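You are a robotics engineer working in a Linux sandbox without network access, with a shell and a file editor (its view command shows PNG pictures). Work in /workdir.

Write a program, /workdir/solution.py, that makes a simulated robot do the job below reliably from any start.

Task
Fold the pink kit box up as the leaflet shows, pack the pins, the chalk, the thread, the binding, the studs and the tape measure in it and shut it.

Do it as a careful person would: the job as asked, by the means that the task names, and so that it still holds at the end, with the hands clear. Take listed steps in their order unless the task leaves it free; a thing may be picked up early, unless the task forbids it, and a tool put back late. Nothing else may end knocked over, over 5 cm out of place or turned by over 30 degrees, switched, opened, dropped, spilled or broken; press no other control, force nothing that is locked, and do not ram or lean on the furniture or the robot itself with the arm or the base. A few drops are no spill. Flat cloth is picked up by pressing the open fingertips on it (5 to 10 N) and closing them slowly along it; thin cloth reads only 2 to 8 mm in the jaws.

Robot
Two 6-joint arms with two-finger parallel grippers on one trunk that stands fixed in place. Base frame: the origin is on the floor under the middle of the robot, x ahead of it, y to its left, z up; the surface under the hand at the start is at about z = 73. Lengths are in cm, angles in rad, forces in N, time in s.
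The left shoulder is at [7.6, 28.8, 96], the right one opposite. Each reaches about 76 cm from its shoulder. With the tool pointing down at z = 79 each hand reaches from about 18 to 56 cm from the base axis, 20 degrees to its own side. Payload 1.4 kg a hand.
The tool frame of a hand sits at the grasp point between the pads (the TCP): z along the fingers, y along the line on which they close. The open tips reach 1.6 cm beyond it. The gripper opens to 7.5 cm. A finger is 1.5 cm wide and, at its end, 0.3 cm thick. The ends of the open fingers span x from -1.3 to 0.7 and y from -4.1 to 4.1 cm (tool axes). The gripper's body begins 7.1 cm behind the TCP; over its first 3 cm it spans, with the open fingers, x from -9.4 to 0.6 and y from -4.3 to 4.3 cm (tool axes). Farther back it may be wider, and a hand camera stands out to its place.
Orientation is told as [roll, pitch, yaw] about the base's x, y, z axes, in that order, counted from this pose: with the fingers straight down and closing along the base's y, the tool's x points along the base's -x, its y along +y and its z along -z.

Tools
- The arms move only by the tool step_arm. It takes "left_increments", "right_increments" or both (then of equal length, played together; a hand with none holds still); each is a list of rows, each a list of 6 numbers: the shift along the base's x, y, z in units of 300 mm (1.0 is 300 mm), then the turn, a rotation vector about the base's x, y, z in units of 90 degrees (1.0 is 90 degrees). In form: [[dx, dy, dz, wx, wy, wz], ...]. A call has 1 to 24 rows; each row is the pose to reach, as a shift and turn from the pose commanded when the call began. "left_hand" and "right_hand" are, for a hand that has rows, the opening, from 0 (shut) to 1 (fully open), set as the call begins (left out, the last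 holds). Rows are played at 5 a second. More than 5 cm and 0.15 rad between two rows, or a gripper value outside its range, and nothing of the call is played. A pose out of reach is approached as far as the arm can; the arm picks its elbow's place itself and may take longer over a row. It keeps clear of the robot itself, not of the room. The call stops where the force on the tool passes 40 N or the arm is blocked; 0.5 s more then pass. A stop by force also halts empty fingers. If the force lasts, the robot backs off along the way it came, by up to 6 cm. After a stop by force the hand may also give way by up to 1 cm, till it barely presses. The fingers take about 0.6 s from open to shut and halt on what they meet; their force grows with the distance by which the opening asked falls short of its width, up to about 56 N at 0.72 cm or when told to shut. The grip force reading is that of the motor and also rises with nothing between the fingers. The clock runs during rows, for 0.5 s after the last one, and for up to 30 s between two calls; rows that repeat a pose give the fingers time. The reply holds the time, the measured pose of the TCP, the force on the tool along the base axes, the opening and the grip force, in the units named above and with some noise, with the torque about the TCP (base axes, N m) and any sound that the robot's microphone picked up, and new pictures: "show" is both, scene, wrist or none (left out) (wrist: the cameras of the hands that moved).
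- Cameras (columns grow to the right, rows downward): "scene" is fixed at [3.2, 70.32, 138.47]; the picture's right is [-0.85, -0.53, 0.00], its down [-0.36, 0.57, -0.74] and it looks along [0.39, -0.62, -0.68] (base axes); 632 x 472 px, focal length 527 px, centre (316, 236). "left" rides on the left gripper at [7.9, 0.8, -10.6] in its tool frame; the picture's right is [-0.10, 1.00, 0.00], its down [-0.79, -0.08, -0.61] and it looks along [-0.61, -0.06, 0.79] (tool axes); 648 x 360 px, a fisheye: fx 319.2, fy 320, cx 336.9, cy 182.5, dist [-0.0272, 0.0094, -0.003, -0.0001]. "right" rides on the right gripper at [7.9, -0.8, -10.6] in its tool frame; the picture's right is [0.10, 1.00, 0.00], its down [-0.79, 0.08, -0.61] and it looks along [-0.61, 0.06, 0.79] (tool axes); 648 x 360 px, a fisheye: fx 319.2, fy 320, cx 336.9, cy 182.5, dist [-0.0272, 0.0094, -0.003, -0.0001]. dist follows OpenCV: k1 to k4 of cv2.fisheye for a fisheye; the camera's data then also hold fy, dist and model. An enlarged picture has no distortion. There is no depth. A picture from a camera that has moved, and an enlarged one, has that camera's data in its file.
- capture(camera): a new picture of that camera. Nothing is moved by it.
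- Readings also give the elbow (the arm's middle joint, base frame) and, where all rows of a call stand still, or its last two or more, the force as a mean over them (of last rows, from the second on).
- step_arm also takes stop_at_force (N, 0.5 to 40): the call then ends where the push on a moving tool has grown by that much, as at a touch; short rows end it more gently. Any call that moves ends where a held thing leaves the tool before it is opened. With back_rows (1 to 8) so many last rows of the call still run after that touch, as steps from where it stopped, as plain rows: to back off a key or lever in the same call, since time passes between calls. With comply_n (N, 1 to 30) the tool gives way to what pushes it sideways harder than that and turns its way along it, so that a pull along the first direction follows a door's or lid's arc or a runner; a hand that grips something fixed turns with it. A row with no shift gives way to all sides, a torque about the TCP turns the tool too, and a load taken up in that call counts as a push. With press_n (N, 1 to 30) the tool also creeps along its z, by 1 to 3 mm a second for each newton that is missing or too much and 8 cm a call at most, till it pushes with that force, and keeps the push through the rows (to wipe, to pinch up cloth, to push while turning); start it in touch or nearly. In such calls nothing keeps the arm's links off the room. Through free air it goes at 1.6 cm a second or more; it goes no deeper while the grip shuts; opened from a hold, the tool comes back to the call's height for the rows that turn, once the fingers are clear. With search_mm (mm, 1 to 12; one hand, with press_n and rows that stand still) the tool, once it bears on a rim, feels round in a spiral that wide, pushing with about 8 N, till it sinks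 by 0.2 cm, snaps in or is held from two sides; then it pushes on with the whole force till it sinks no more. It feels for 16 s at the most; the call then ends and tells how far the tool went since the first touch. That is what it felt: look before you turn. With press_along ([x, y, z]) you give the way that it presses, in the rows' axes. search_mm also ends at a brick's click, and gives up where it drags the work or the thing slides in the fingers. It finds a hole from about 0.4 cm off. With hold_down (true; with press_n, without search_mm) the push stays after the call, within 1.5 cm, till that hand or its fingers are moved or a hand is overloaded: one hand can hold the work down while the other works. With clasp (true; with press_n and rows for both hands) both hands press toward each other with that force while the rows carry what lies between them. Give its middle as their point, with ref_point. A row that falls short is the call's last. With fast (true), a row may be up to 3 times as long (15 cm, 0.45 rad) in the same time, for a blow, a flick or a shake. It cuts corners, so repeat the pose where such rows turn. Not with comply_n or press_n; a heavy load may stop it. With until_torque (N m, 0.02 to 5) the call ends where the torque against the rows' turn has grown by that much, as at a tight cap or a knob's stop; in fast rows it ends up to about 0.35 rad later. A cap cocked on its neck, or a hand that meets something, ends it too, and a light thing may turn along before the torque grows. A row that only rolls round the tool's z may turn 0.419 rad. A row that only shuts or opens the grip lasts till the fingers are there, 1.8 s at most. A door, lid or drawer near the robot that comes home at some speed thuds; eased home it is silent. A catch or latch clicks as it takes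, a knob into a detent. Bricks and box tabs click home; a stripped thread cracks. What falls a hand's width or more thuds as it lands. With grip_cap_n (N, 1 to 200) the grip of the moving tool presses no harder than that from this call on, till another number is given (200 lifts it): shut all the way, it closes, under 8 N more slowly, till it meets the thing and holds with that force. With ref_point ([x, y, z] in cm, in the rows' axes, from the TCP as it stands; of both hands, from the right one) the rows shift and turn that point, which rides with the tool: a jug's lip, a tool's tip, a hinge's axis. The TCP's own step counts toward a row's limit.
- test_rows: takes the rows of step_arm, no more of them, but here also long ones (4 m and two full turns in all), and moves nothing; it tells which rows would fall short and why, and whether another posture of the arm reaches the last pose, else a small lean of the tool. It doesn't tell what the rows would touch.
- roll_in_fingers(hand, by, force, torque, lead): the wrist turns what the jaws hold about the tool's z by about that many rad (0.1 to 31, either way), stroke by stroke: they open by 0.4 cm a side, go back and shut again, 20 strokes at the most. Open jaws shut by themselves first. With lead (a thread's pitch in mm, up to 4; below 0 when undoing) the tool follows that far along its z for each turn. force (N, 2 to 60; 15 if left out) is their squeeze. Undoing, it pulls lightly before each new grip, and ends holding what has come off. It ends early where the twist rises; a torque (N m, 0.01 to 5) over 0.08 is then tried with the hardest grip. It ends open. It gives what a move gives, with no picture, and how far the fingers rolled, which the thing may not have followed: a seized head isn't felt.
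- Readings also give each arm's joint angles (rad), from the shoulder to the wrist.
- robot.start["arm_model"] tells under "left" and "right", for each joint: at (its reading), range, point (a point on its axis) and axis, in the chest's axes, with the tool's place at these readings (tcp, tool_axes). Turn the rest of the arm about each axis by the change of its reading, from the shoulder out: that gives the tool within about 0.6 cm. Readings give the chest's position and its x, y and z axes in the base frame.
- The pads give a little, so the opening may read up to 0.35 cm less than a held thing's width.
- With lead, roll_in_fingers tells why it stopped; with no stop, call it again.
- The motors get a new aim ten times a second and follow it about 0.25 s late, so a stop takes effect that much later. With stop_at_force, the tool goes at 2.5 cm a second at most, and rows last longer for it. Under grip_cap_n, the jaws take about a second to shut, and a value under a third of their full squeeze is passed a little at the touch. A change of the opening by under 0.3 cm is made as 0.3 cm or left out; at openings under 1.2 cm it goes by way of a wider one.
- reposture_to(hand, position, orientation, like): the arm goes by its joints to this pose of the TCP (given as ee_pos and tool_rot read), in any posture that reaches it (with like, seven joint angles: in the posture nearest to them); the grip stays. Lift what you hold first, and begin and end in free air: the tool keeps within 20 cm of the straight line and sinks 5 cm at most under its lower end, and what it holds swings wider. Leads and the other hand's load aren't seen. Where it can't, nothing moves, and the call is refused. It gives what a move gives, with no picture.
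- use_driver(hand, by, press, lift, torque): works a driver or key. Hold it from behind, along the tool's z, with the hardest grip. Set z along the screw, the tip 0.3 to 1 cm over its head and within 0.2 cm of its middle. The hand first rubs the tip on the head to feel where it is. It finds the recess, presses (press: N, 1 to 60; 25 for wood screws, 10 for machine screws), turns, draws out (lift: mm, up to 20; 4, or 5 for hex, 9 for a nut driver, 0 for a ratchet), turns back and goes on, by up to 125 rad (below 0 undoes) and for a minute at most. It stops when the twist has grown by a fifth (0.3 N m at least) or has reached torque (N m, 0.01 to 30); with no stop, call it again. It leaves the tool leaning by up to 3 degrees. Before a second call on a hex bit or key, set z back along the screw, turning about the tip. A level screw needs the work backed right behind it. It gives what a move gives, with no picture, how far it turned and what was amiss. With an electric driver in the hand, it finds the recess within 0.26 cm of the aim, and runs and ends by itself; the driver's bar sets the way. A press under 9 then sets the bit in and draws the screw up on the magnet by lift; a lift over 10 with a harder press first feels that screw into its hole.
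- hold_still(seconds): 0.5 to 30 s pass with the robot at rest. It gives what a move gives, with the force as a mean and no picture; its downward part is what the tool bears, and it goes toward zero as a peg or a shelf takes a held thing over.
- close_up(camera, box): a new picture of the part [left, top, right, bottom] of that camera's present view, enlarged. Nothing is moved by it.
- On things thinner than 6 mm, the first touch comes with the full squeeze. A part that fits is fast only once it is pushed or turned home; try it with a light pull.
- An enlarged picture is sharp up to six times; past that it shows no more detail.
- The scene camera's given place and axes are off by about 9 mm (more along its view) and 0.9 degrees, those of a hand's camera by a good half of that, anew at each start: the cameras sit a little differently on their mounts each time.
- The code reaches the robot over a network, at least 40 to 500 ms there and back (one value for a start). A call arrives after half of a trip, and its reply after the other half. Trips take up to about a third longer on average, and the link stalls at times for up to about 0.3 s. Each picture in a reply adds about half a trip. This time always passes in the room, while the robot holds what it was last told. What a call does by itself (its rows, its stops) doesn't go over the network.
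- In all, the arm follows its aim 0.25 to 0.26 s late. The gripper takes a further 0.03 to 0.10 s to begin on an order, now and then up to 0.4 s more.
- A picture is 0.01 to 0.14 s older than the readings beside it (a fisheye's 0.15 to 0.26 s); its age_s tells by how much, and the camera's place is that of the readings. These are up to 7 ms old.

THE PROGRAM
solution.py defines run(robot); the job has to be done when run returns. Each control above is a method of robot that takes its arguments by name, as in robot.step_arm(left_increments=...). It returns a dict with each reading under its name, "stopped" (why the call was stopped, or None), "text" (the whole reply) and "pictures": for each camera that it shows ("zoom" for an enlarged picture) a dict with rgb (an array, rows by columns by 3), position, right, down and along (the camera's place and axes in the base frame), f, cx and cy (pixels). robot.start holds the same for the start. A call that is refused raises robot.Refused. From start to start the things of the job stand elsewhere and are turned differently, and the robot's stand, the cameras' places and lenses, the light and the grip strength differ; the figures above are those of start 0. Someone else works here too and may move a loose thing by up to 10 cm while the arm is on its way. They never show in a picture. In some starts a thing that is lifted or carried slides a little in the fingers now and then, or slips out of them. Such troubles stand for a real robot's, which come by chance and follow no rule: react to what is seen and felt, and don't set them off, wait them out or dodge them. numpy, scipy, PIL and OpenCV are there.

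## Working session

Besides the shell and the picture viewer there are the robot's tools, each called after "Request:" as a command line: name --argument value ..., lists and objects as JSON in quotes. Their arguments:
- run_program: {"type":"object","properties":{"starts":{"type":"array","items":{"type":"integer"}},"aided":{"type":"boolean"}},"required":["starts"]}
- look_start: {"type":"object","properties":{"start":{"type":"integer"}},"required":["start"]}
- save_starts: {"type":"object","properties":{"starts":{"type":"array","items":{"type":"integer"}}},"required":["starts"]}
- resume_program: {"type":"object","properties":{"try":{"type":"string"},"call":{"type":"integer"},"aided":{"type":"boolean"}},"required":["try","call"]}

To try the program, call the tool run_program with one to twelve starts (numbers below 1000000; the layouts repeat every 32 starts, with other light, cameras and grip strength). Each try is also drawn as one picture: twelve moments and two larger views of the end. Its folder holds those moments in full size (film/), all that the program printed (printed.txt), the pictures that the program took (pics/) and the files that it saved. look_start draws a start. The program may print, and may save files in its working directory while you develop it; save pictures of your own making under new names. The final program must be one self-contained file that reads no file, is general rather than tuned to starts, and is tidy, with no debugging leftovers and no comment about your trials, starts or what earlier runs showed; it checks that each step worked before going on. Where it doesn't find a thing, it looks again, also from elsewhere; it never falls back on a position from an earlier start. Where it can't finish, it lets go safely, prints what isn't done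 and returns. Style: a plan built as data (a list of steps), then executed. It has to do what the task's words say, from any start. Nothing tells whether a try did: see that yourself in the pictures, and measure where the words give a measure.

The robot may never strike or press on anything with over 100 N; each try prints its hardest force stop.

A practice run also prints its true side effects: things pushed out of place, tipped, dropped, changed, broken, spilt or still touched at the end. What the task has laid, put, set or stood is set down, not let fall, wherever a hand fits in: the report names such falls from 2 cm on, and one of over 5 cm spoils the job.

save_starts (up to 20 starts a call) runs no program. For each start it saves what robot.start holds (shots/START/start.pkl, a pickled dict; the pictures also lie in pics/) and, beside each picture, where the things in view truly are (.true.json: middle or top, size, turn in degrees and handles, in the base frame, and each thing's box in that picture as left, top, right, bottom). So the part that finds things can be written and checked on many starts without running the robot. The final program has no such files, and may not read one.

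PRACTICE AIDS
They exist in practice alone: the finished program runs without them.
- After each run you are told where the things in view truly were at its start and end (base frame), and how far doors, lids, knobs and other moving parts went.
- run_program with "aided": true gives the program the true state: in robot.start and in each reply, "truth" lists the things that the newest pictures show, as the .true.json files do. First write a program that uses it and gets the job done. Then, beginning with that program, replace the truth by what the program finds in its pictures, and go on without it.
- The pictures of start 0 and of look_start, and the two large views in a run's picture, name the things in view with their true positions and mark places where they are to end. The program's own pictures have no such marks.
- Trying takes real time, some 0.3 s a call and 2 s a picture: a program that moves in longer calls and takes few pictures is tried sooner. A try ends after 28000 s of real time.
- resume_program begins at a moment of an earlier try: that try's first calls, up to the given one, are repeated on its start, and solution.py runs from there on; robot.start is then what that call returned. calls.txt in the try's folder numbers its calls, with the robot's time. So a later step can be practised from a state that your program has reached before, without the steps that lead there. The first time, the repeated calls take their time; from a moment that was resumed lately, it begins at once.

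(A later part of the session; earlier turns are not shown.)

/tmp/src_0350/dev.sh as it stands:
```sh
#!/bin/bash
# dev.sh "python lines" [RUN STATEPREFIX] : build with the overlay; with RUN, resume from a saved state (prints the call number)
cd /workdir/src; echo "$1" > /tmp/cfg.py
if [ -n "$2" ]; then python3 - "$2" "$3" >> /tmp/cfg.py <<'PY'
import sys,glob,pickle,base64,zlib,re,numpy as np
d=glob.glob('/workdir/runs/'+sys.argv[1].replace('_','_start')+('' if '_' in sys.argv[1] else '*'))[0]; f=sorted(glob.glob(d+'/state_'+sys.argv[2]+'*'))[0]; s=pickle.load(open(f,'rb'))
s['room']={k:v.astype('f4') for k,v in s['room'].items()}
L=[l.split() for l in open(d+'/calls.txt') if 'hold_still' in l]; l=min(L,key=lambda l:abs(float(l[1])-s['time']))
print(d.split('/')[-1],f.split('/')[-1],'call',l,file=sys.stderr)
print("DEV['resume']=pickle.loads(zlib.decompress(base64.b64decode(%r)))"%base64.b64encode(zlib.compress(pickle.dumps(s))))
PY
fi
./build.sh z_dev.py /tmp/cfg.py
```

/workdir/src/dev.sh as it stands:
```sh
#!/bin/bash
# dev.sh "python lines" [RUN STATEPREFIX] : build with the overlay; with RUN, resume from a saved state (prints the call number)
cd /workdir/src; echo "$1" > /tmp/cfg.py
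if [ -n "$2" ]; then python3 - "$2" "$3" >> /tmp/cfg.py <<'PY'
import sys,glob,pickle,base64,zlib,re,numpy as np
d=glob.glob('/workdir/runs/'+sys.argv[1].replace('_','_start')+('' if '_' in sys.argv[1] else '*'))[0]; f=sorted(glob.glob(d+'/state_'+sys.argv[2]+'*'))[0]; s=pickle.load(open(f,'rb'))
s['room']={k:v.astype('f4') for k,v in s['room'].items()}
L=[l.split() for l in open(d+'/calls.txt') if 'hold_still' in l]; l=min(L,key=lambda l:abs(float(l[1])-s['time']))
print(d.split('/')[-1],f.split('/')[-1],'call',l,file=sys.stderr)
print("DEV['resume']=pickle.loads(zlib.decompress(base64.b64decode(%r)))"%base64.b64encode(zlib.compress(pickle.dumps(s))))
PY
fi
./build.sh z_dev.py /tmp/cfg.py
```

```bash
cd /workdir; cat src/t_room.py | head -40; (OMP_NUM_THREADS=1 timeout 560 python3 src/t_plan.py 117_145 117_147 117_141 117_146 117_150 > /tmp/p1.txt 2>&1 &  OMP_NUM_THREADS=1 timeout 560 python3 src/t_plan.py 102_66 102_100 102_98 102_68 098_61 > /tmp/p2.txt 2>&1; wait); cat /tmp/p1.txt /tmp/p2.txt
```

```text
exec(open('/workdir/src/t_state.py').read())
def draw(rig,pts=()):
    r=rig.room; im=np.zeros((*r.to_tall.shape,3),np.uint8)+40; im[r.to_edge>0]=(120,170,210); im[r.to_board<0]=(90,90,90); im[r.to_tall<0]=(0,0,200); im[painted(outlines(rig.belief.frames()))]=(200,150,250)
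    for p in pts: cv2.circle(im,tuple(((p[:2]-CORNER)/CELL)[::-1].astype(int).tolist()),3,(0,255,0),-1)
    return im[::-1,::-1]
def sights(run,until=130):
    d='/workdir/runs/'+run.replace('_','_start'); f=open(d+'/looks.pkl','rb'); out=[]
    t0=pickle.load(open(sorted(glob.glob(d+'/state_00*'))[0],'rb'))['time']
    while True:
        try: t,b,s,dd,aa,T,S=pickle.load(f)
        except EOFError: break
        if t>t0: break
        B=Belief(*aa)
        for v,tool,h in s:
            v=View(**{**v,'rgb':cv2.imdecode(v['rgb'],1)}); hid=np.unpackbits(h)[:v.rgb[...,0].size].reshape(v.rgb.shape[:2])>0
            out.append((t,B.true_view(v,tool),hid,B))
    return out
def fresh(r,pre='00',k=0):
    r0,_=load(r,'00'); S=sights(r); room=Room([(v,h) for t,v,h,B in S],r0.belief.frames(),np.array([s[:2] for s,_ in r0.things.values()]))
    rig,plan=load(r,pre,k); rig.room=room; return rig,plan
117_145 [39.82 13.59 56.35]: Pr Fo Pr >(42,18,62) Fo >(38,28,176) Ea Ea Pr Ra Ro Ea Ea >(56,50,122) Pr Fo Pr Fo Pr0.7 Fo >(32,8,44) Pa Pa Pa Pa Pa Pa >(34,8,2) Cr Sh 5 legs 49 s
117_147 [48.2  23.74 42.94]: Pr0.8 Fo >(40,24,79) Pr Fo >(34,34,-179) Ea >(36,34,-179) Ea Pr >(32,32,-167) Ra Ro Ea >(48,18,49) Ea Pr >(56,38,91) Fo Pr Fo >(50,38,145) Pr Fo Pa Pa >(30,16,-41) Pa Pa Pa Pa >(32,12,7) Cr Sh 9 legs 77 s
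117_141 [52.43 21.53 26.68]: >drag(30,12,27) Pr Fo0.9 >(34,20,-51) >(38,24,-81) Pr Fo >(38,30,-177) Ea Ea Pr Ra Ro Ea Ea >(58,46,117) Pr Fo Pr Fo >(40,18,21) Pr Fo Pa >(32,14,-51) Pa Pa Pa Pa Pa >(34,8,3) Cr Sh 8 legs 68 s
117_146 [ 42.65  14.6  -88.69]: Pr Fo >(43,27,-113) Pr Fo Ea0.8 >(39,27,175) Ea Pr Ra Ro Ea Ea >(61,27,79) Pr Fo Pr Fo >(41,15,19) Pr Fo Pa >(33,13,-53) Pa Pa Pa Pa Pa >(37,9,7) Cr Sh 6 legs 51 s
117_150 [ 51.24  24.14 -14.37]: >drag(45,34,-14) Pr0.9 >(33,32,-92) Fo Pr Fo >(35,34,-176) Ea Ea0.9 Pr Ra0.6 Ro0.6 Ea Ea >(63,30,82) Pr Fo Pr Fo >(37,24,22) Pr Fo Pa Pa Pa Pa >(29,14,-44) Pa Pa >(31,12,4) Cr Sh 7 legs 77 s
102_66 [33.61 25.51 11.2 ]: >drag(22,58,11) Pr >(20,62,11) Fo >(22,84,89) >(30,32,89) Pr Fo >(30,38,-139) Ea >(34,30,167) Ea Pr >(34,36,-163) Ra0.4 Ro0.4 Ea Ea >(22,74,155) >(32,80,143) Pr Fo0.6 Pr Fo0.9 >(36,28,17) Pr Fo Fe[ 54.  12. -90.] Pa >(32,8,47) Pa Pa Pa Fe[44. 22. 15.] Pa Pa >(34,14,11) Cr0.9 Sh 12 legs 64 s
102_100 [ 31.2   17.41 -55.21]: >drag(27,25,-55) Pr0.8 >drag(25,29,-55) >(35,33,107) Fo Pr Fo >(35,25,11) Ea0.7 >(29,39,-157) Ea >(23,45,149) >(33,29,11) Pr >(25,43,143) >(29,35,179) Ra0.7 Ro0.7 >(33,41,-151) Ea Ea >(55,23,89) Pr Fo1.0 Pr >(53,23,89) Fo0.7 >(43,23,29) Pr Fo Pa Pa Fe[30.  4. 30.] Pa Pa Pa Pa0.9 >(33,15,11) Cr0.4 Sh0.4 14 legs 65 s
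102_98 [33.83 25.66 11.28]: >drag(20,58,11) Pr Fo >(20,52,-1) Pr >(20,48,-1) >(32,30,83) Fo >(30,40,-145) Ea >(34,30,167) Ea Pr >(32,28,173) Ra Ro1.0 Ea >(34,40,-151) Ea >(22,60,167) >(24,82,155) Pr Fo Pr Fo >(36,28,17) Pr Fo Fe[ 54.  12. -90.] Pa >(32,8,47) Pa Pa Pa Fe[46. 22. 15.] Pa Pa >(32,4,-1) Cr Sh 13 legs 60 s
102_68 [ 31.08  17.74 -54.67]: >drag(27,28,-55) Pr >(31,38,113) Fo Pr Fo >(35,40,-175) Ea >(29,40,-157) Ea >(27,44,137) >(33,30,11) Pr >(27,44,137) >(29,34,173) Ra0.7 Ro0.7 >(33,42,-151) Ea Ea >(55,26,89) Pr Fo Pr Fo0.7 >(37,20,11) Pr Fo Pa Pa Fe[ 30.   0. -45.] Pa Pa Pa Pa >(33,16,11) Cr0.4 Sh0.4 12 legs 64 s
098_61 [ 32.12  21.33 -61.35]: Pr >(32,27,-103) Fo Pr Fo >(36,31,173) Ea Ea Pr Ra1.0 Ro1.0 Ea >(50,15,47) Ea Pr >(58,35,89) Fo Pr Fo >(38,15,17) Pr Fo Pa >(30,11,-31) Pa Pa Pa Pa Pa >(38,11,11) Cr Sh 7 legs 65 s
```

```bash
cd /workdir; grep -A22 "== 20 packing the pins" runs/117_start141/detail.txt | cut -c1-140 | head -42; echo; grep -B3 -A12 "back ear stands" runs/117_start142/detail.txt | cut -c1-150; grep -B7 -A8 "slipped" runs/117_start152/detail.txt | cut -c1-150
```

```text
1581 == 20 packing the pins Hold(hand='right', pitch=-12, turn=180, cant=10) 2.0
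1590  thing pins False [] [ 0.9  1.  -0.1]  
1593  thing pins False [0.66, 0.86, 0.87, 1.01] [ 0.9  1.  -0.1]  
1606  thing pins False [1.42, 1.47, 2.13, 2.26, 0.9, 1.13] [ 0.9  1.  -0.1]  
1612  thing pins True [0.03, 0.14, 0.78, 1.07] [1.1 1.  0.4]  
1626  thing pins True [0.05, 0.78] [ 1.2  1.  -0.6]  
1626  rise 0.72 room 5.4 [0.41, 0.04, 0.68]
While packing the pins: the jaws did not close on the pins
1695 see llrrs 0.93 (35,4,44) e[0.1 0.6 0.9] lf=52/53
1698 == 20 packing the pins Hold(hand='right', pitch=-12, turn=180, cant=10) 2.0
1703  thing pins False [] [ 1.2  1.  -0.6]  
1706  thing pins True [0.26, 0.33] [ 6.   3.3 10.1]  
While packing the pins: the pins lay elsewhere
1768 see llrrs 0.93 (35,4,44) e[0.1 0.5 0.9]
1771 slide ('right side', 0) [  35.1    3.6 -316.1] [  33.1    7.6 -322.1]
1789 see l 0.85 (35,4,44) e[0.1 0.6 0.8]
1803 see ls 0.94 (33,8,38) e[0.1 0.5 1.7]
1805 == 19 fetching the pins  2.0
1814  thing pins False [] [ 6.   3.3 10.1]  
1823  thing pins False [0.47, 0.54, 0.91, 1.16] [ 6.   3.3 10.1]  
1835  thing pins False [1.33, 1.39, 0.97, 1.19] [ 6.   3.3 10.1]  
1840  thing pins True [0.05, 0.11, 0.92, 1.15] [1.7 1.  0.5]  
1846  thing pins False [] [1.7 1.  0.5]  
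1855  thing pins True [0.06, 0.95, 1.17] [0.6 1.1 0.9]  
1868  thing pins True [0.19, 0.2] [0.8 1.  1.7]  
1868  rise 0.03 room 4.8 [0.01, -0.04, -0.19]
1883  thing pins False [] [0.1 1.  1. ]  
1891  thing pins True [0.1, 0.13, 0.3, 0.6] [0.3 0.9 1.1]  
1893 == 20 packing the pins Hold(hand='right', pitch=0, turn=0, cant=-4) 2.0
1904  thing pins True [0.06] [0.4 1.1 1.5]  
1908  thing pins True [0.04] [0.4 1.1 1.7]  
1908  rise -0.05 room 6.0 [0.08, 0.07, -0.13]
1925 see r 0.94 (33,8,38) e[0.1 0.5 1.7]
1932 see r 0.95 (33,8,38) e[0.1 0.5 1.7]
1932  thing pins True [0.09, 0.11] [0.2 0.5 1.8]  [ -6.1  -3.2 450. ]
1934 == 22 packing the chalk Hold(hand='right', pitch=-24, turn=180, cant=0) 2.0
1939  thing chalk True [0.04] [0.6 0.8 1.7]  
1944  thing chalk True [0.03, 0.33] [0.8 0.7 1.6]  
1944  rise 0.04 room 4.9 [0.15, 0.04, 0.18]
1953 see r 0.84 (33,8,38) e[0.1 0.7 1.8]
1960 see r 0.83 (33,8,38) e[0.2 0.7 1.6]
1960  thing chalk True [0.04, 0.87] [0.1 0.7 0.2]  [  6.1   3.6 449.6]

1730 == 32 raising the back wall ([0, 0], 1, 0) 2.0
1741 see r 0.83 (37,4,-1) e[-0.4 -0.  -0.2] fw=96/90 lf=39/58? lbe=83/86
1752 see l 0.75 !rw8/18 (37,4,-1) e[-0.4 -0.  -0. ] fw=96/90 lf=54/58
While raising the back wall: a back ear stands out
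1826 see llrrs 0.82 MENDED !rbe15/73 (37,4,-1) e[-0.5 -0.  -0.4] fw=90/90 wt=88/81 lf=52/58 lfe=83/90? rfe=81/90? rbe=101/85
1842 == 32 raising the back wall ([0, 0], 1, 0) 1.8
1846 see r 0.83 MENDED (37,4,-1) e[-0.5 -0.  -0.4] wt=87/81 lfe=82/90 rbe=84/85
1858 see l 0.95 (37,4,-1) e[-0.5  0.1 -0.3] wt=87/81 lf=58/58 lfe=82/90 rfe=81/90
1893 see ls 0.90 MENDED !rbe9/27 (37,4,-2) e[-0.6 -0.1  0.4] wt=87/81 bw=20/0? l=4/-0 lfe=82/90 lbe=14/87 rfe=81/90
1936 see rs 0.86 (37,4,-2) e[-0.5 -0.  -0.6] wt=87/81 bw=46/0? l=11/11 lfe=82/90
1940 == 33 shutting the lid ([0, 0], 1, 0) 1.8
1947 see r 0.88 !rfe3/15 (37,4,-2) e[-0.5 -0.  -0.6] wt=87/81 lfe=82/90
1970 see rs 0.98 (37,4,-2) e[-0.5  0.   0.4] wt=87/81 bw=91/90 l=59/59 ls=87/90 lbe=13/90 rbe=88/90
2024 see rls 0.95 (37,4,-1) e[-0.5 -0.1 -0.4] wt=88/81 bw=87/88 l=91/94 lf=70/86 lbe=11/89
The box is folded, packed and shut.
cpu 188
1511  thing studs True [0.08, 0.14] [-0.2 -0.3  0. ]  [ -0.   -3.1 370. ]
1514 == 30 packing the tape measure Hold(hand='right', pitch=0, turn=90, cant=0) 2.0
1526  thing tape measure True [0.04] [-0.7 -0.1 -0. ]  
1532  thing tape measure True [0.04] [-0.7  0.1 -0. ]  
1532  rise -0.01 room 20.1 [0.0, 0.05, 0.03]
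1538 STOP stopped in row 5 (right hand): the held thing left the tool; the commanded pose is now the measured one []
1542  thing tape measure True [0.06] [-0.7 -0.2 -0. ]  
While packing the tape measure: the tape measure slipped out
1611 see llrrs 0.85 (37,3,6) e[-0.3 -0.3 -0.7]
1614 == 30 packing the tape measure Hold(hand='right', pitch=0, turn=90, cant=0) 2.0
1621  thing tape measure True [0.04] [-0.7  0.1 -0. ]  
1627  thing tape measure True [0.04] [-0.7  0.1 -0. ]  
1627  rise -0.0 room 19.3 [-0.14, -0.01, -0.16]
1644 see r 0.95 (37,3,6) e[-0.3 -0.2 -0.7]
1652 see r 0.96 (37,3,6) e[-0.2 -0.2 -0.7]
1652  thing tape measure True [0.2, 0.2] [-0.1 -0.4  0. ]  [ -0.1   3.8 353.4]
```

```bash
cd /workdir; cat src/j_lid.py; src/dev.sh "DEV.update()"
```

```text
# ---------------------------------------------------------------- shutting the lid

def lid_point(total, along=LID):
    """A point on the lid, as (y, z) of the box, when lid and back wall share this angle as they do of themselves."""
    return (HALF_WIDTH, CARD / 2) + WALL * polar(np.interp(total, (0, 60, 105), (0, 48, 90))) + along * polar(total)


def lid_angles(total):
    wall = float(np.interp(total, (0, 60, 105), (0, 48, 90)))
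    return {'back wall': wall, 'lid': total - wall}


def behind(facing, x=0):
    return Section((x, 0), (0, 1), facing)


def before(facing, x=0):
    return Section((x, 0), (0, -1), facing)


@dataclass(frozen=True)
class SquareEars(Step):
    """Turn a back ear that has been brushed outward square again, for it would pin the back wall down."""
    tries = 6
    TO = 100

    def __str__(self):
        return 'squaring the back ears'

    @staticmethod
    def worst(angles):
        return min('left back ear', 'right back ear', key=angles.get)

    def done(self, rig):
        angles = rig.belief.angles
        return angles[self.worst(angles)] >= 83 - rig.lenience(self) or angles['back wall'] > 15

    def ways(self, rig, angles):
        ear = Ear(self.worst(angles))
        return [Way((ear, facing), ear.aims(angles, facing, self.TO)) for facing in (-1, 1)]

    def perform(self, rig, way):
        ear, facing = way.choice
        rig.approach('left', way.left[0], 3, way)
        ear.turn(rig, facing, self.TO, 89, 2)
        rig.look('left')


@dataclass(frozen=True)
class CreaseLid(Step):
    """Lift the lid by its flap, then push it upright from behind, while the other hand presses on what is packed."""
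    tries = 3
    outcome = {'back wall': 50, 'lid': 15}
    halfway = [lid_angles(total) for total in (0, 25, 50, 75)]

    def __str__(self):
        return 'raising the back wall'

    def done(self, rig):
        return rise(rig.belief.angles, 'lid') >= 55

    @staticmethod
    def lifting(grasp, total):
        flap = total + grasp.rest + 4
        return replace(grasp.section, origin=(0, 0)).tip(lid_point(total) + grasp.radius * polar(flap), 90 - flap)

    @staticmethod
    def pushing(section, total, back=0.0):
        """The flank of the shut fingers against the lid's edge, their tips well behind the lid."""
        tilt = np.interp(total, (16, 40, 100, 180), (15, 25, 35, 10))
        flank, depth = max(total, 109 - tilt), np.interp(total, (16, 25, 85, 120), (4.5, 5.7, 3.4, 4))
        return section.tip(lid_point(total) - depth * polar(flank) + (0.4 + back) * polar(flank - 90), tilt)

    def ways(self, rig, angles):
        """Only such as leave the box where it can be shut, for it is hard to move once the lid is up."""
        ways = []
        for shut, pitch in product(Shut().ways(rig, angles), (0, 15, -15, 30, -30)):
            section = shut.choice[0]
            grasp = Grasp(Section.across('lid flap', section.facing, pitch), FLAP, angles['lid flap'])
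            aims = [self.pushing(section, 20, 1.5), self.pushing(section, 120), self.pushing(section, 62, 3).backed(6),
                    self.lifting(grasp, 66)]
            press = before(-section.facing, THINGS['studs'].slot[0]).tip((-THINGS['studs'].slot[1], 2.1), 28, force=(0, -10))
            if body_gap(stacked(grasp.aims()), angles, CARD, ['lid', 'lid flap']).min() > 0.1:
                ways.append(Way((section, grasp), shut.left + grasp.aims() + aims, shut.right + [press.shifted(7 * UP), press],
                                abs(pitch) / 100, stance=press.shifted(0)))
        return ways

    def perform(self, rig, way):
        section = way.choice[0]
        rig.hold_down(way, 10)
        if rise(rig.belief.angles, 'lid') < 16:
            self.lift(rig, way)
        total = rise(rig.belief.angles, 'lid')
        if total < 16:
            raise Trouble('the lid has not come up')
        start = self.pushing(section, total, 1.5)
        rig.fly('left', start.shifted(9 * UP + 2 * Y).within(rig.frame).pose, 0)
        rig.follow('left', [start.shifted(3 * UP + Y), start], pace=2, free=True)
        rig.follow('left', [self.pushing(section, angle) for angle in np.linspace(total, 120, 24)], pace=1)
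        rig.wait(12)
        rig.follow('left', [self.pushing(section, angle) for angle in np.linspace(120, 62, 10)], pace=2)
        rig.follow('left', [self.pushing(section, 62, 3), self.pushing(section, 62, 3).backed(6)], pace=2)
        rig.lift_holder(way)
        rig.belief.expect(self.outcome, 8)
        rig.look('right', 'scene', doubts=[lid_angles(total)])

    def lift(self, rig, way):
        rig.approach('left', way.choice[1].above(), 3.3, way)
        if not SquareEars().done(rig):
            raise Trouble('a back ear stands out')
        grasp = replace(way.choice[1], rest=rig.belief.angles['lid flap'])
        grasp.take(rig)
        rig.follow('left', [self.lifting(grasp, total) for total in np.linspace(0, 66, 12)])
        rig.wait(15)
        rig.follow('left', [self.lifting(grasp, total) for total in np.linspace(66, 30, 6)])
        rig.grip('left', 3)
        rig.follow('left', [self.lifting(grasp, 30).backed(6)], pace=2, rest=2)
        rig.belief.expect(lid_angles(28))
        rig.look('left', 'scene', doubts=[lid_angles(0)])


@dataclass(frozen=True)
class Shut(Step):
    """The left hand brings the lid over; the right straddles its front edge, bends the flap in and presses it home."""
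    tries = 4
    outcome = {'back wall': 89, 'lid': 91, 'lid flap': 86}
    SPRUNG = [{'back wall': wall, 'lid': lid, 'lid flap': 50} for wall, lid in ((55, 48), (83, 62), (86, 78))]
    halfway = [outcome, *SPRUNG, lid_angles(75), lid_angles(100)]
    KEPT = 153
    # The lid's and the flap's angle, and how far down the flap the outer fingertip is.
    TUCK = (66, 66, 3.4), (66, 82, 3.2), (66, 96, 3), (67, 106, 2.9), (69, 109, 2.8), (73, 108, 2.8), (78, 107, 2.7)

    def __str__(self):
        return 'shutting the lid'

    def done(self, rig):
        return rise(rig.belief.angles, 'lid') > 173

    @staticmethod
    def keeping(section, total, force=0):
        """The open jaws with one tip on the lid and the other behind the back wall."""
        tip = lid_point(total, 6.3) + 0.4 * polar(total - 90)
        tilt = min(52, np.degrees(np.arccos(min(1, (8.55 - tip[0]) / JAWS)))) if total > 120 else 52
        return section.tip(tip, tilt, -JAWS / 2, force * polar(total + 90))

    @staticmethod
    def on_lid(lid, back=2.5):
        return (-HALF_WIDTH, WALL + CARD / 2) + (LID - back) * polar(90 - lid) + CARD / 2 * polar(180 - lid)

    def pressing(self, section, lid, tilt, width):
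        return section.tip(self.on_lid(lid), tilt, -width / 2)

    def straddling(self, section, lid, flap, radius):
        """One fingertip on the lid and the other on the flap: the aim and the opening."""
        tip = self.on_lid(lid, 0) + radius * polar(90 - lid - flap) + CARD / 2 * (polar(180 - lid - flap) - polar(180 - lid))
        across = tip - self.on_lid(lid)
        return section.tip(tip, -np.degrees(np.arctan2(across[1], across[0])), norm(across) / 2), norm(across)

    def ways(self, rig, angles):
        ways = []
        for facing in (1, -1):
            back, front = behind(facing), before(-facing, facing)
            left = [self.keeping(back, 50).backed(12), self.keeping(back, 50), self.keeping(back, 110, 4), self.keeping(back, self.KEPT, 4)]
            right = [front.tip((10.3, 9), 50), front.tip((8.5, 3.9), 50), self.pressing(front, 54, 15, JAWS).shifted(3 * UP),
                     self.straddling(front, *self.TUCK[3])[0], self.pressing(front, 94, 0, 5)]
            ways.append(Way((back, front), left, right))
        return ways

    def perform(self, rig, way):
        back, front = way.choice
        self.bring_over(rig, way)
        self.tuck(rig, front)
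        rig.wait(15)
        kept, pressed = self.keeping(back, self.KEPT), self.pressing(front, 91, 0, rig.width('right'))
        rig.follow('left', [kept.shifted(Y + 2 * UP), kept.shifted(4 * Y + 9 * UP)], pace=1.5)
        rig.follow('right', [pressed.shifted(3 * UP), pressed.shifted(13 * UP - 3 * Y)], pace=1.5)
        rig.wait(5)
        rig.belief.expect(self.outcome, 4)
        rig.belief.loosen(0.5, 1, 0)
        rig.look('right', 'left', 'scene', doubts=self.SPRUNG)

    def bring_over(self, rig, way):
        """Push the lid over, with the right hand's fingers before the front wall so that the box does not slide."""
        back, front = way.choice
        rig.approach('right', way.right[0], 0, way)
        rig.follow('right', [front.tip((10.3, 3.9), 50)], pace=2, free=True)
        rig.follow('right', [way.right[1]], pace=0.7)
        total = min(rise(rig.belief.angles, 'lid') - 6, 130)
        rig.fly('left', self.keeping(back, total).backed(12).within(rig.frame).pose, JAWS)
        rig.follow('left', [self.keeping(back, total)], pace=1.5)
        rig.follow('left', [self.keeping(back, angle, np.interp(angle, (65, 100), (0, 3))) for angle in np.linspace(total, self.KEPT, 24)])
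        rig.follow('right', [front.tip((12.3, 5), 50), front.tip((16.3, 14), 30)], pace=2)
        rig.follow('right', [way.right[2].shifted(-6 * Y), way.right[2]], width=JAWS, free=True)
        rig.belief.expect({'back wall': 90, 'lid': self.KEPT - 90})
        rig.look('right', 'scene')

    def tuck(self, rig, front):
        """The box gives way with the left hand's tip behind it, and the right hand makes up for that and for its own lag."""
        lag = 0 * UP

        def steer(aim, width):
            give = carried(rig.local('left'), [(0, s * JAWS / 2, TIP) for s in (1, -1)])[:, 1].max() + 0.1 - HALF_WIDTH
            aim = aim.shifted(np.clip(give, 0, 2) * Y)
            rig.follow('right', [aim.shifted(lag)], pace=0.5, width=width, cap=200, rest=2)
            miss = (aim.pose - rig.local('right'))[:3, 3]
            lag[:] = np.clip(lag + 0.9 * miss, -2, 2)
            return -miss[2]

        rig.follow('right', [self.pressing(front, lid, tilt, JAWS) for lid, tilt in np.linspace((54, 15), (66, 10), 4)], pace=1.5)
        steer(*self.straddling(front, 66, min(rig.belief.angles['lid flap'], 60) - 10, 3.5))
        for stage in self.TUCK:
            aim, width = self.straddling(front, *stage)
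            steer(aim, width)
        if steer(*self.straddling(front, 82, 101, 1.8)) > 0.9:
            raise Trouble('the flap has come down on the front wall')
        lag[:] = 0
        for lid, tilt, width in ((85, 8, 3.6), (88, 0, 5), (91, 0, 5), (91, 0, 5)):
            steer(self.pressing(front, lid, tilt, width), width)
2764 ../solution.py
```

Request:
run_program --starts '[147,145,153,154,155,156,157,158,159,160,162,164]' --aided true

```text
start 147: the program ran to its end; ended at 1819 s after 756 calls; force stops 0; side effects: none; picture: runs/120_start147/film.png
truly, at the start (base frame, cm): pink kit box middle [48.1, 23.5, 73.1], turned 43.0 degrees; pins middle [39.0, -13.5, 74.8], turned 74.0 degrees; pink kit box inside top [48.0, 23.7, 73.3], turned 43.0 degrees; chalk middle [50.7, -7.6, 74.7], turned 64.0 degrees; thread middle [55.9, -19.7, 74.8], turned 78.0 degrees; binding middle [59.2, -10.7, 74.8], turned 67.0 degrees; studs middle [42.3, -4.5, 74.8], turned 70.0 degrees; tape measure middle [47.5, -16.4, 74.8], turned 70.0 degrees; small work board middle [49.1, -12.1, 73.4], turned 70.0 degrees; pink kit box left back ear middle [31.4, 22.5, 73.1], turned to 0.0 degrees (shut 90.0, open 0.0); pink kit box left front ear middle [45.8, 6.8, 73.1], turned to -0.0 degrees (shut 90.0, open 0.0); pink kit box left side middle [38.5, 14.7, 73.1], turned to 0.0 degrees (shut 90.0, open 0.0); pink kit box left lid wing middle [25.1, 30.8, 73.1], turned to 0.0 degrees (shut 90.0, open 0.0); pink kit box back wall middle [41.0, 31.3, 73.1], turned to -0.0 degrees (shut 90.0, open 0.0); pink kit box lid middle [34.2, 38.8, 73.1], turned to 0.0 degrees (shut 90.0, open 0.0); pink kit box inner wall middle [58.9, 11.7, 73.1], turned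 to -0.0 degrees (shut 90.0, open 0.0)
truly, at the end (base frame, cm): pink kit box middle [34.0, 13.2, 73.1], turned 7.0 degrees; pink kit box back wall middle [33.0, 21.4, 75.6], turned to 87.5 degrees (shut 90.0, open 0.0); pink kit box lid middle [34.0, 13.9, 77.7], turned to 94.4 degrees (shut 90.0, open 0.0); pink kit box right lid wing middle [44.0, 14.9, 75.8], turned to 92.6 degrees (shut 90.0, open 0.0); pink kit box right side middle [44.6, 14.5, 75.6], turned to 89.8 degrees (shut 90.0, open 0.0); pink kit box left back ear middle [25.2, 20.0, 75.6], turned to 89.4 degrees (shut 90.0, open 0.0); pink kit box wall top middle [35.0, 5.4, 78.0], turned to 80.8 degrees (shut 90.0, open 0.0); small work board middle [49.2, -12.3, 73.4], turned 70.0 degrees; pink kit box left lid wing middle [23.9, 12.4, 75.8], turned to 92.1 degrees (shut 90.0, open 0.0); pink kit box inner wall middle [35.0, 5.8, 75.7], turned to 98.3 degrees (shut 90.0, open 0.0); pink kit box left side middle [23.5, 11.9, 75.6], turned to 89.6 degrees (shut 90.0, open 0.0); pink kit box front wall middle [35.1, 5.1, 75.6], turned to 89.5 degrees (shut 90.0, open 0.0)
truly, parts that move: pink kit box left back ear turns from 90 (shut) to 0 (open) degrees: 0 at the start, -17.4 to 147.6 on the way, 89.4 at the end; pink kit box left front ear turns from 90 (shut) to 0 (open) degrees: -0 at the start, -17.1 to 147.5 on the way, 89.6 at the end; pink kit box left side turns from 90 (shut) to 0 (open) degrees: 0 at the start, 0 to 143.6 on the way, 89.6 at the end; pink kit box left lid wing turns from 90 (shut) to 0 (open) degrees: 0 at the start, 0 to 155.9 on the way, 92.1 at the end; pink kit box back wall turns from 90 (shut) to 0 (open) degrees: -0 at the start, -1.3 to 90.5 on the way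, 87.5 at the end; pink kit box lid turns from 90 (shut) to 0 (open) degrees: 0 at the start, -0.2 to 94.4 on the way, 94.4 at the end; pink kit box inner wall turns from 90 (shut) to 0 (open) degrees: -0 at the start, -0.1 to 127.5 on the way, 98.3 at the end; pink kit box right back ear turns from 90 (shut) to 0 (open) degrees: 0 at the start, -19.1 to 154.4 on the way, 89.4 at the end
While packing the chalk: the chalk lay elsewhere
The box is folded, packed and shut.
cpu 140

start 145: the program ran to its end; ended at 1686 s after 684 calls; force stops 2, the hardest at 40 N; side effects: none; picture: runs/120_start145/film.png
truly, at the start (base frame, cm): pink kit box middle [40.9, 13.9, 73.1], turned 56.0 degrees; pins middle [28.5, -35.8, 74.8], turned 140.0 degrees; pink kit box inside top [40.8, 14.0, 73.3], turned 56.0 degrees; chalk middle [27.8, -22.6, 74.7], turned 130.0 degrees; thread middle [40.9, -22.8, 74.8], turned 144.0 degrees; binding middle [34.0, -16.1, 74.8], turned 133.0 degrees; studs middle [21.5, -29.1, 74.8], turned 136.0 degrees; tape measure middle [34.6, -29.1, 74.8], turned 136.0 degrees; pink kit box left side middle [33.7, 3.0, 73.1], turned to 0.0 degrees (shut 90.0, open 0.0); pink kit box left back ear middle [24.9, 8.9, 73.1], turned to 0.0 degrees (shut 90.0, open 0.0); pink kit box left front ear middle [42.6, -2.9, 73.1], turned to -0.0 degrees (shut 90.0, open 0.0); small work board middle [31.2, -25.9, 73.4], turned 136.0 degrees; pink kit box left lid wing middle [16.8, 15.5, 73.1], turned to 0.0 degrees (shut 90.0, open 0.0); pink kit box back wall middle [32.1, 19.8, 73.1], turned to -0.0 degrees (shut 90.0, open 0.0); pink kit box front wall middle [49.7, 8.0, 73.1], turned to -0.0 degrees (shut 90.0, open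 0.0); pink kit box wall top middle [52.0, 6.5, 73.1], turned to -0.0 degrees (shut 90.0, open 0.0)
truly, at the end (base frame, cm): pink kit box middle [33.2, 6.6, 73.1], turned 2.0 degrees; small work board middle [31.2, -25.9, 73.4], turned 136.0 degrees; pink kit box back wall middle [32.9, 14.9, 75.6], turned to 87.4 degrees (shut 90.0, open 0.0); pink kit box lid middle [33.2, 7.3, 77.9], turned to 93.1 degrees (shut 90.0, open 0.0); pink kit box right lid wing middle [43.3, 7.4, 76.0], turned to 92.4 degrees (shut 90.0, open 0.0); pink kit box left back ear middle [25.0, 14.2, 75.6], turned to 89.4 degrees (shut 90.0, open 0.0); pink kit box right side middle [43.8, 7.0, 75.6], turned to 89.7 degrees (shut 90.0, open 0.0); pink kit box wall top middle [33.4, -1.2, 78.0], turned to 82.0 degrees (shut 90.0, open 0.0); pink kit box front wall middle [33.4, -1.5, 75.6], turned to 89.5 degrees (shut 90.0, open 0.0); pink kit box left lid wing middle [23.0, 6.7, 76.0], turned to 92.0 degrees (shut 90.0, open 0.0); pink kit box inner wall middle [33.4, -0.8, 75.7], turned to 97.1 degrees (shut 90.0, open 0.0); pink kit box lid flap middle [33.4, -0.4, 75.8], turned to 86.5 degrees (shut 90.0, open 0.0); pink kit box left side middle [22.5, 6.3, 75.6], turned to 89.3 degrees (shut 90.0, open 0.0)
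truly, parts that move: pink kit box left side turns from 90 (shut) to 0 (open) degrees: 0 at the start, 0 to 144.7 on the way, 89.3 at the end; pink kit box left back ear turns from 90 (shut) to 0 (open) degrees: 0 at the start, -20.3 to 147.7 on the way, 89.4 at the end; pink kit box left front ear turns from 90 (shut) to 0 (open) degrees: -0 at the start, -19.9 to 147.5 on the way, 89.6 at the end; pink kit box left lid wing turns from 90 (shut) to 0 (open) degrees: 0 at the start, 0 to 155.7 on the way, 92 at the end; pink kit box back wall turns from 90 (shut) to 0 (open) degrees: -0 at the start, -1.4 to 90.5 on the way, 87.4 at the end; pink kit box front wall turns from 90 (shut) to 0 (open) degrees: -0 at the start, -0.2 to 90.7 on the way, 89.5 at the end; pink kit box wall top turns from 90 (shut) to 0 (open) degrees: -0 at the start, -0.4 to 83.1 on the way, 82 at the end; pink kit box right back ear turns from 90 (shut) to 0 (open) degrees: 0 at the start, -20 to 154.4 on the way, 89.4 at the end
While lifting the lid flap: stopped in row 3 (left hand): the force on the tool passed its limit at 40 N (the readings are from after the stop); the commanded pose is now the measured one
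While packing the chalk: the chalk lay elsewhere
The box is folded, packed and shut.
cpu 119

start 153: the program ran to its end; ended at 2498 s after 831 calls; force stops 0; side effects: none; picture: runs/120_start153/film.png
truly, at the start (base frame, cm): pink kit box middle [48.5, 24.7, 73.1], turned 155.0 degrees; pins middle [53.0, -18.1, 74.8], turned -58.0 degrees; pink kit box inside top [48.5, 24.5, 73.3], turned 155.0 degrees; chalk middle [49.6, -30.8, 74.7], turned -68.0 degrees; thread middle [37.1, -26.6, 74.8], turned -54.0 degrees; binding middle [41.6, -35.1, 74.8], turned -65.0 degrees; studs middle [57.5, -26.6, 74.8], turned -62.0 degrees; tape measure middle [45.1, -22.5, 74.8], turned -62.0 degrees; pink kit box right lid wing middle [28.8, 10.8, 73.1], turned to 0.0 degrees (shut 90.0, open 0.0); small work board middle [47.3, -26.6, 73.4], turned -62.0 degrees; pink kit box lid flap middle [35.8, -2.7, 73.1], turned to 0.0 degrees (shut 90.0, open 0.0); pink kit box lid middle [39.9, 6.0, 73.1], turned to 0.0 degrees (shut 90.0, open 0.0); pink kit box right back ear middle [32.3, 20.6, 73.1], turned to 0.0 degrees (shut 90.0, open 0.0); pink kit box back wall middle [44.1, 15.1, 73.1], turned to -0.0 degrees (shut 90.0, open 0.0); pink kit box left lid wing middle [50.7, 0.6, 73.1], turned to 0.0 degrees (shut 90.0, open 0.0); pink kit box right side middle [36.7, 30.2, 73.1], turned to 0.0 degrees (shut 90.0, open 0.0)
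truly, at the end (base frame, cm): pink kit box middle [41.5, -1.8, 73.1], turned 28.0 degrees; pins middle [37.3, -7.8, 74.2], turned -61.0 degrees; pink kit box inside top [41.4, -1.6, 73.3], turned 28.0 degrees; chalk middle [45.4, 3.7, 74.1], turned 118.0 degrees; thread middle [48.4, -2.1, 74.2], turned 119.0 degrees; binding middle [34.1, -2.6, 74.2], turned 114.0 degrees; studs middle [42.9, -5.4, 74.2], turned 146.0 degrees; tape measure middle [38.8, 1.6, 74.2], turned 145.0 degrees; pink kit box lid flap middle [38.1, 4.6, 93.1], turned to -53.3 degrees (shut 90.0, open 0.0); pink kit box right lid wing middle [47.4, 9.1, 83.9], turned to 87.3 degrees (shut 90.0, open 0.0); pink kit box lid middle [37.4, 5.8, 84.2], turned to 56.4 degrees (shut 90.0, open 0.0); small work board middle [47.3, -26.6, 73.4], turned -62.0 degrees; pink kit box wall top middle [45.2, -8.7, 78.0], turned to 83.2 degrees (shut 90.0, open 0.0); pink kit box front wall middle [45.3, -9.0, 75.6], turned to 89.4 degrees (shut 90.0, open 0.0); pink kit box inner wall middle [45.0, -8.3, 75.7], turned to 95.9 degrees (shut 90.0, open 0.0); pink kit box right back ear middle [44.8, 9.0, 75.6], turned to 88.0 degrees (shut 90.0, open 0.0)
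truly, parts that move: pink kit box right lid wing turns from 90 (shut) to 0 (open) degrees: 0 at the start, 0 to 156 on the way, 87.3 at the end; pink kit box lid flap turns from 90 (shut) to 0 (open) degrees: 0 at the start, -101.9 to 47.5 on the way, -53.3 at the end; pink kit box lid turns from 90 (shut) to 0 (open) degrees: 0 at the start, -0.4 to 91.6 on the way, 56.4 at the end; pink kit box right back ear turns from 90 (shut) to 0 (open) degrees: 0 at the start, -17.8 to 154.4 on the way, 88 at the end; pink kit box back wall turns from 90 (shut) to 0 (open) degrees: -0 at the start, -1 to 90.5 on the way, 52.5 at the end; pink kit box left lid wing turns from 90 (shut) to 0 (open) degrees: 0 at the start, 0 to 157.1 on the way, 86.8 at the end; pink kit box right side turns from 90 (shut) to 0 (open) degrees: 0 at the start, 0 to 143.8 on the way, 88.9 at the end; pink kit box right front ear turns from 90 (shut) to 0 (open) degrees: -0 at the start, -17.5 to 154.3 on the way, 89.6 at the end
While turning in the left back ear: the arm fell short
While packing the pins: the arm fell short
While shutting the lid: the box is not to be made out
While shutting the lid: the arm fell short
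While shutting the lid: there is no place at which it can be done
Not done: shutting the lid
cpu 469

start 154: the program ran to its end; ended at 1846 s after 692 calls; force stops 0; side effects: none; picture: runs/120_start154/film.png
truly, at the start (base frame, cm): pink kit box middle [38.6, 23.4, 73.1], turned 47.0 degrees; pins middle [39.6, -26.9, 74.8], turned 171.0 degrees; pink kit box inside top [38.5, 23.5, 73.3], turned 47.0 degrees; chalk middle [32.3, -16.0, 74.7], turned 161.0 degrees; thread middle [43.7, -9.4, 74.8], turned 175.0 degrees; binding middle [34.4, -7.2, 74.8], turned 164.0 degrees; studs middle [30.3, -24.7, 74.8], turned 167.0 degrees; tape measure middle [41.5, -18.1, 74.8], turned 167.0 degrees; pink kit box left side middle [29.7, 13.8, 73.1], turned to 0.0 degrees (shut 90.0, open 0.0); pink kit box left front ear middle [37.5, 6.5, 73.1], turned to -0.0 degrees (shut 90.0, open 0.0); small work board middle [37.0, -17.1, 73.4], turned 167.0 degrees; pink kit box left back ear middle [22.0, 21.1, 73.1], turned to 0.0 degrees (shut 90.0, open 0.0); pink kit box front wall middle [46.3, 16.1, 73.1], turned to -0.0 degrees (shut 90.0, open 0.0); pink kit box wall top middle [48.3, 14.2, 73.1], turned to -0.0 degrees (shut 90.0, open 0.0); pink kit box back wall middle [30.9, 30.6, 73.1], turned to -0.0 degrees (shut 90.0, open 0.0); pink kit box inner wall middle [50.3, 12.4, 73.1], turned to -0.0 degrees (shut 90.0, open 0.0)
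truly, at the end (base frame, cm): pink kit box middle [34.8, 14.4, 73.1], turned 11.0 degrees; pink kit box back wall middle [33.2, 22.6, 75.6], turned to 87.5 degrees (shut 90.0, open 0.0); pink kit box lid middle [34.7, 15.1, 77.6], turned to 94.9 degrees (shut 90.0, open 0.0); pink kit box right lid wing middle [44.7, 16.9, 75.8], turned to 92.9 degrees (shut 90.0, open 0.0); pink kit box right side middle [45.3, 16.5, 75.6], turned to 90.1 degrees (shut 90.0, open 0.0); small work board middle [37.0, -17.1, 73.4], turned 167.0 degrees; pink kit box left back ear middle [25.5, 20.6, 75.6], turned to 89.5 degrees (shut 90.0, open 0.0); pink kit box wall top middle [36.4, 6.7, 78.0], turned to 79.7 degrees (shut 90.0, open 0.0); pink kit box left lid wing middle [24.8, 12.9, 75.8], turned to 92.1 degrees (shut 90.0, open 0.0); pink kit box inner wall middle [36.3, 7.1, 75.7], turned to 99.3 degrees (shut 90.0, open 0.0); pink kit box left side middle [24.4, 12.4, 75.6], turned to 89.7 degrees (shut 90.0, open 0.0); pink kit box front wall middle [36.4, 6.4, 75.6], turned to 89.5 degrees (shut 90.0, open 0.0); pink kit box left front ear middle [28.8, 5.2, 75.6], turned to 89.6 degrees (shut 90.0, open 0.0)
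truly, parts that move: pink kit box left side turns from 90 (shut) to 0 (open) degrees: 0 at the start, 0 to 143.2 on the way, 89.7 at the end; pink kit box left front ear turns from 90 (shut) to 0 (open) degrees: -0 at the start, -15.1 to 148 on the way, 89.6 at the end; pink kit box left back ear turns from 90 (shut) to 0 (open) degrees: 0 at the start, -16.2 to 147.2 on the way, 89.5 at the end; pink kit box front wall turns from 90 (shut) to 0 (open) degrees: -0 at the start, -0.3 to 90.6 on the way, 89.5 at the end; pink kit box wall top turns from 90 (shut) to 0 (open) degrees: -0 at the start, -0.7 to 81.4 on the way, 79.7 at the end; pink kit box back wall turns from 90 (shut) to 0 (open) degrees: -0 at the start, -0.6 to 90.5 on the way, 87.5 at the end; pink kit box inner wall turns from 90 (shut) to 0 (open) degrees: -0 at the start, -0 to 127.4 on the way, 99.3 at the end; pink kit box right side turns from 90 (shut) to 0 (open) degrees: 0 at the start, 0 to 145 on the way, 90.1 at the end
While packing the thread: the thread lay elsewhere
The box is folded, packed and shut.
cpu 125

start 155: the program ran to its end; ended at 1629 s after 703 calls; force stops 0; side effects: none; picture: runs/120_start155/film.png
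truly, at the start (base frame, cm): pink kit box middle [37.6, 18.6, 73.1], turned 8.0 degrees; pins middle [59.8, -19.9, 74.8], turned -94.0 degrees; pink kit box inside top [37.6, 18.8, 73.3], turned 8.0 degrees; chalk middle [49.5, -28.1, 74.7], turned -104.0 degrees; thread middle [41.9, -17.4, 74.8], turned -90.0 degrees; binding middle [40.6, -26.9, 74.8], turned -101.0 degrees; studs middle [58.4, -29.4, 74.8], turned -98.0 degrees; tape measure middle [50.8, -18.8, 74.8], turned -98.0 degrees; pink kit box front wall middle [39.0, 8.1, 73.1], turned to -0.0 degrees (shut 90.0, open 0.0); pink kit box left front ear middle [26.1, 6.2, 73.1], turned to -0.0 degrees (shut 90.0, open 0.0); pink kit box wall top middle [39.4, 5.4, 73.1], turned to -0.0 degrees (shut 90.0, open 0.0); pink kit box inner wall middle [39.7, 2.7, 73.1], turned to -0.0 degrees (shut 90.0, open 0.0); pink kit box left side middle [24.7, 16.9, 73.1], turned to 0.0 degrees (shut 90.0, open 0.0); pink kit box right front ear middle [52.0, 9.7, 73.1], turned to -0.0 degrees (shut 90.0, open 0.0); pink kit box left back ear middle [23.3, 27.3, 73.1], turned to 0.0 degrees (shut 90.0, open 0.0); pink kit box back wall middle [36.2, 29.1, 73.1], turned to -0.0 degrees (shut 90.0, open 0.0)
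truly, at the end (base frame, cm): pink kit box middle [36.7, 5.0, 73.1], turned 3.0 degrees; pink kit box back wall middle [36.3, 13.3, 75.6], turned to 87.5 degrees (shut 90.0, open 0.0); small work board middle [50.2, -23.4, 73.4], turned -98.0 degrees; pink kit box left back ear middle [28.3, 12.5, 75.6], turned to 89.4 degrees (shut 90.0, open 0.0); pink kit box lid middle [36.6, 5.7, 77.7], turned to 94.2 degrees (shut 90.0, open 0.0); pink kit box right lid wing middle [46.8, 6.0, 75.9], turned to 92.7 degrees (shut 90.0, open 0.0); pink kit box right side middle [47.3, 5.6, 75.6], turned to 89.5 degrees (shut 90.0, open 0.0); pink kit box wall top middle [37.1, -2.8, 78.0], turned to 84.4 degrees (shut 90.0, open 0.0); pink kit box left lid wing middle [26.5, 5.0, 75.9], turned to 92.2 degrees (shut 90.0, open 0.0); pink kit box front wall middle [37.1, -3.1, 75.6], turned to 89.4 degrees (shut 90.0, open 0.0); pink kit box inner wall middle [37.1, -2.4, 75.7], turned to 94.7 degrees (shut 90.0, open 0.0); pink kit box left side middle [26.0, 4.5, 75.6], turned to 89.5 degrees (shut 90.0, open 0.0); pink kit box lid flap middle [37.0, -2.0, 75.5], turned to 85.5 degrees (shut 90.0, open 0.0)
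truly, parts that move: pink kit box front wall turns from 90 (shut) to 0 (open) degrees: -0 at the start, -0.2 to 90.6 on the way, 89.4 at the end; pink kit box left front ear turns from 90 (shut) to 0 (open) degrees: -0 at the start, -18.1 to 147.7 on the way, 89.6 at the end; pink kit box wall top turns from 90 (shut) to 0 (open) degrees: -0 at the start, -0.9 to 85.9 on the way, 84.4 at the end; pink kit box inner wall turns from 90 (shut) to 0 (open) degrees: -0 at the start, -0 to 127.6 on the way, 94.7 at the end; pink kit box left side turns from 90 (shut) to 0 (open) degrees: 0 at the start, 0 to 144 on the way, 89.5 at the end; pink kit box right front ear turns from 90 (shut) to 0 (open) degrees: -0 at the start, -21.7 to 154.5 on the way, 89.6 at the end; pink kit box left back ear turns from 90 (shut) to 0 (open) degrees: 0 at the start, -18.5 to 146.8 on the way, 89.4 at the end; pink kit box back wall turns from 90 (shut) to 0 (open) degrees: -0 at the start, -1.6 to 90.5 on the way, 87.5 at the end
The box is folded, packed and shut.
cpu 125

start 156: the program ran to its end; ended at 1511 s after 639 calls; force stops 0; side effects: none; picture: runs/120_start156/film.png
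truly, at the start (base frame, cm): pink kit box middle [32.7, 8.0, 73.1], turned -87.0 degrees; pins middle [40.3, -15.1, 74.8], turned -32.0 degrees; pink kit box inside top [32.9, 8.1, 73.3], turned -87.0 degrees; chalk middle [42.8, -28.0, 74.7], turned -42.0 degrees; thread middle [29.7, -29.7, 74.8], turned -28.0 degrees; binding middle [37.5, -35.3, 74.8], turned -39.0 degrees; studs middle [48.1, -20.7, 74.8], turned -36.0 degrees; tape measure middle [35.2, -22.5, 74.8], turned -36.0 degrees; pink kit box right front ear middle [22.8, -5.6, 73.1], turned to -0.0 degrees (shut 90.0, open 0.0); pink kit box right side middle [33.5, -5.0, 73.1], turned to 0.0 degrees (shut 90.0, open 0.0); pink kit box front wall middle [22.2, 7.4, 73.1], turned to -0.0 degrees (shut 90.0, open 0.0); pink kit box wall top middle [19.4, 7.3, 73.1], turned to -0.0 degrees (shut 90.0, open 0.0); pink kit box inner wall middle [16.7, 7.1, 73.1], turned to -0.0 degrees (shut 90.0, open 0.0); small work board middle [38.9, -25.2, 73.4], turned -36.0 degrees; pink kit box right back ear middle [44.0, -4.4, 73.1], turned to 0.0 degrees (shut 90.0, open 0.0); pink kit box back wall middle [43.3, 8.7, 73.1], turned to -0.0 degrees (shut 90.0, open 0.0)
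truly, at the end (base frame, cm): pink kit box middle [39.2, 9.0, 73.1], turned 10.0 degrees; pink kit box inside top [39.1, 9.2, 73.3], turned 10.0 degrees; small work board middle [38.9, -25.2, 73.4], turned -36.0 degrees; pink kit box back wall middle [37.7, 17.1, 75.6], turned to 87.9 degrees (shut 90.0, open 0.0); pink kit box lid middle [39.0, 9.7, 77.6], turned to 94.4 degrees (shut 90.0, open 0.0); pink kit box left back ear middle [29.9, 15.3, 75.6], turned to 89.4 degrees (shut 90.0, open 0.0); pink kit box right side middle [49.7, 10.9, 75.6], turned to 89.6 degrees (shut 90.0, open 0.0); pink kit box left lid wing middle [29.1, 7.6, 75.8], turned to 91.9 degrees (shut 90.0, open 0.0); pink kit box left side middle [28.7, 7.1, 75.6], turned to 89.6 degrees (shut 90.0, open 0.0); pink kit box wall top middle [40.6, 1.3, 78.0], turned to 79.2 degrees (shut 90.0, open 0.0); pink kit box inner wall middle [40.5, 1.7, 75.7], turned to 99.8 degrees (shut 90.0, open 0.0); pink kit box front wall middle [40.6, 1.0, 75.6], turned to 89.5 degrees (shut 90.0, open 0.0); pink kit box left front ear middle [32.9, -0.1, 75.6], turned to 89.6 degrees (shut 90.0, open 0.0)
truly, parts that move: pink kit box right front ear turns from 90 (shut) to 0 (open) degrees: -0 at the start, -18.9 to 154.5 on the way, 89.6 at the end; pink kit box right side turns from 90 (shut) to 0 (open) degrees: 0 at the start, 0 to 144.3 on the way, 89.6 at the end; pink kit box front wall turns from 90 (shut) to 0 (open) degrees: -0 at the start, -0.2 to 90.6 on the way, 89.5 at the end; pink kit box wall top turns from 90 (shut) to 0 (open) degrees: -0 at the start, -0.9 to 80.5 on the way, 79.2 at the end; pink kit box inner wall turns from 90 (shut) to 0 (open) degrees: -0 at the start, -0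 to 125.9 on the way, 99.8 at the end; pink kit box right back ear turns from 90 (shut) to 0 (open) degrees: 0 at the start, -19.2 to 154.5 on the way, 90.3 at the end; pink kit box back wall turns from 90 (shut) to 0 (open) degrees: -0 at the start, -0.9 to 90.5 on the way, 87.9 at the end; pink kit box left back ear turns from 90 (shut) to 0 (open) degrees: 0 at the start, -18.5 to 147.5 on the way, 89.4 at the end
The box is folded, packed and shut.
cpu 122

start 157: the program ran to its end; ended at 1666 s after 701 calls; force stops 0; side effects: none; picture: runs/120_start157/film.png
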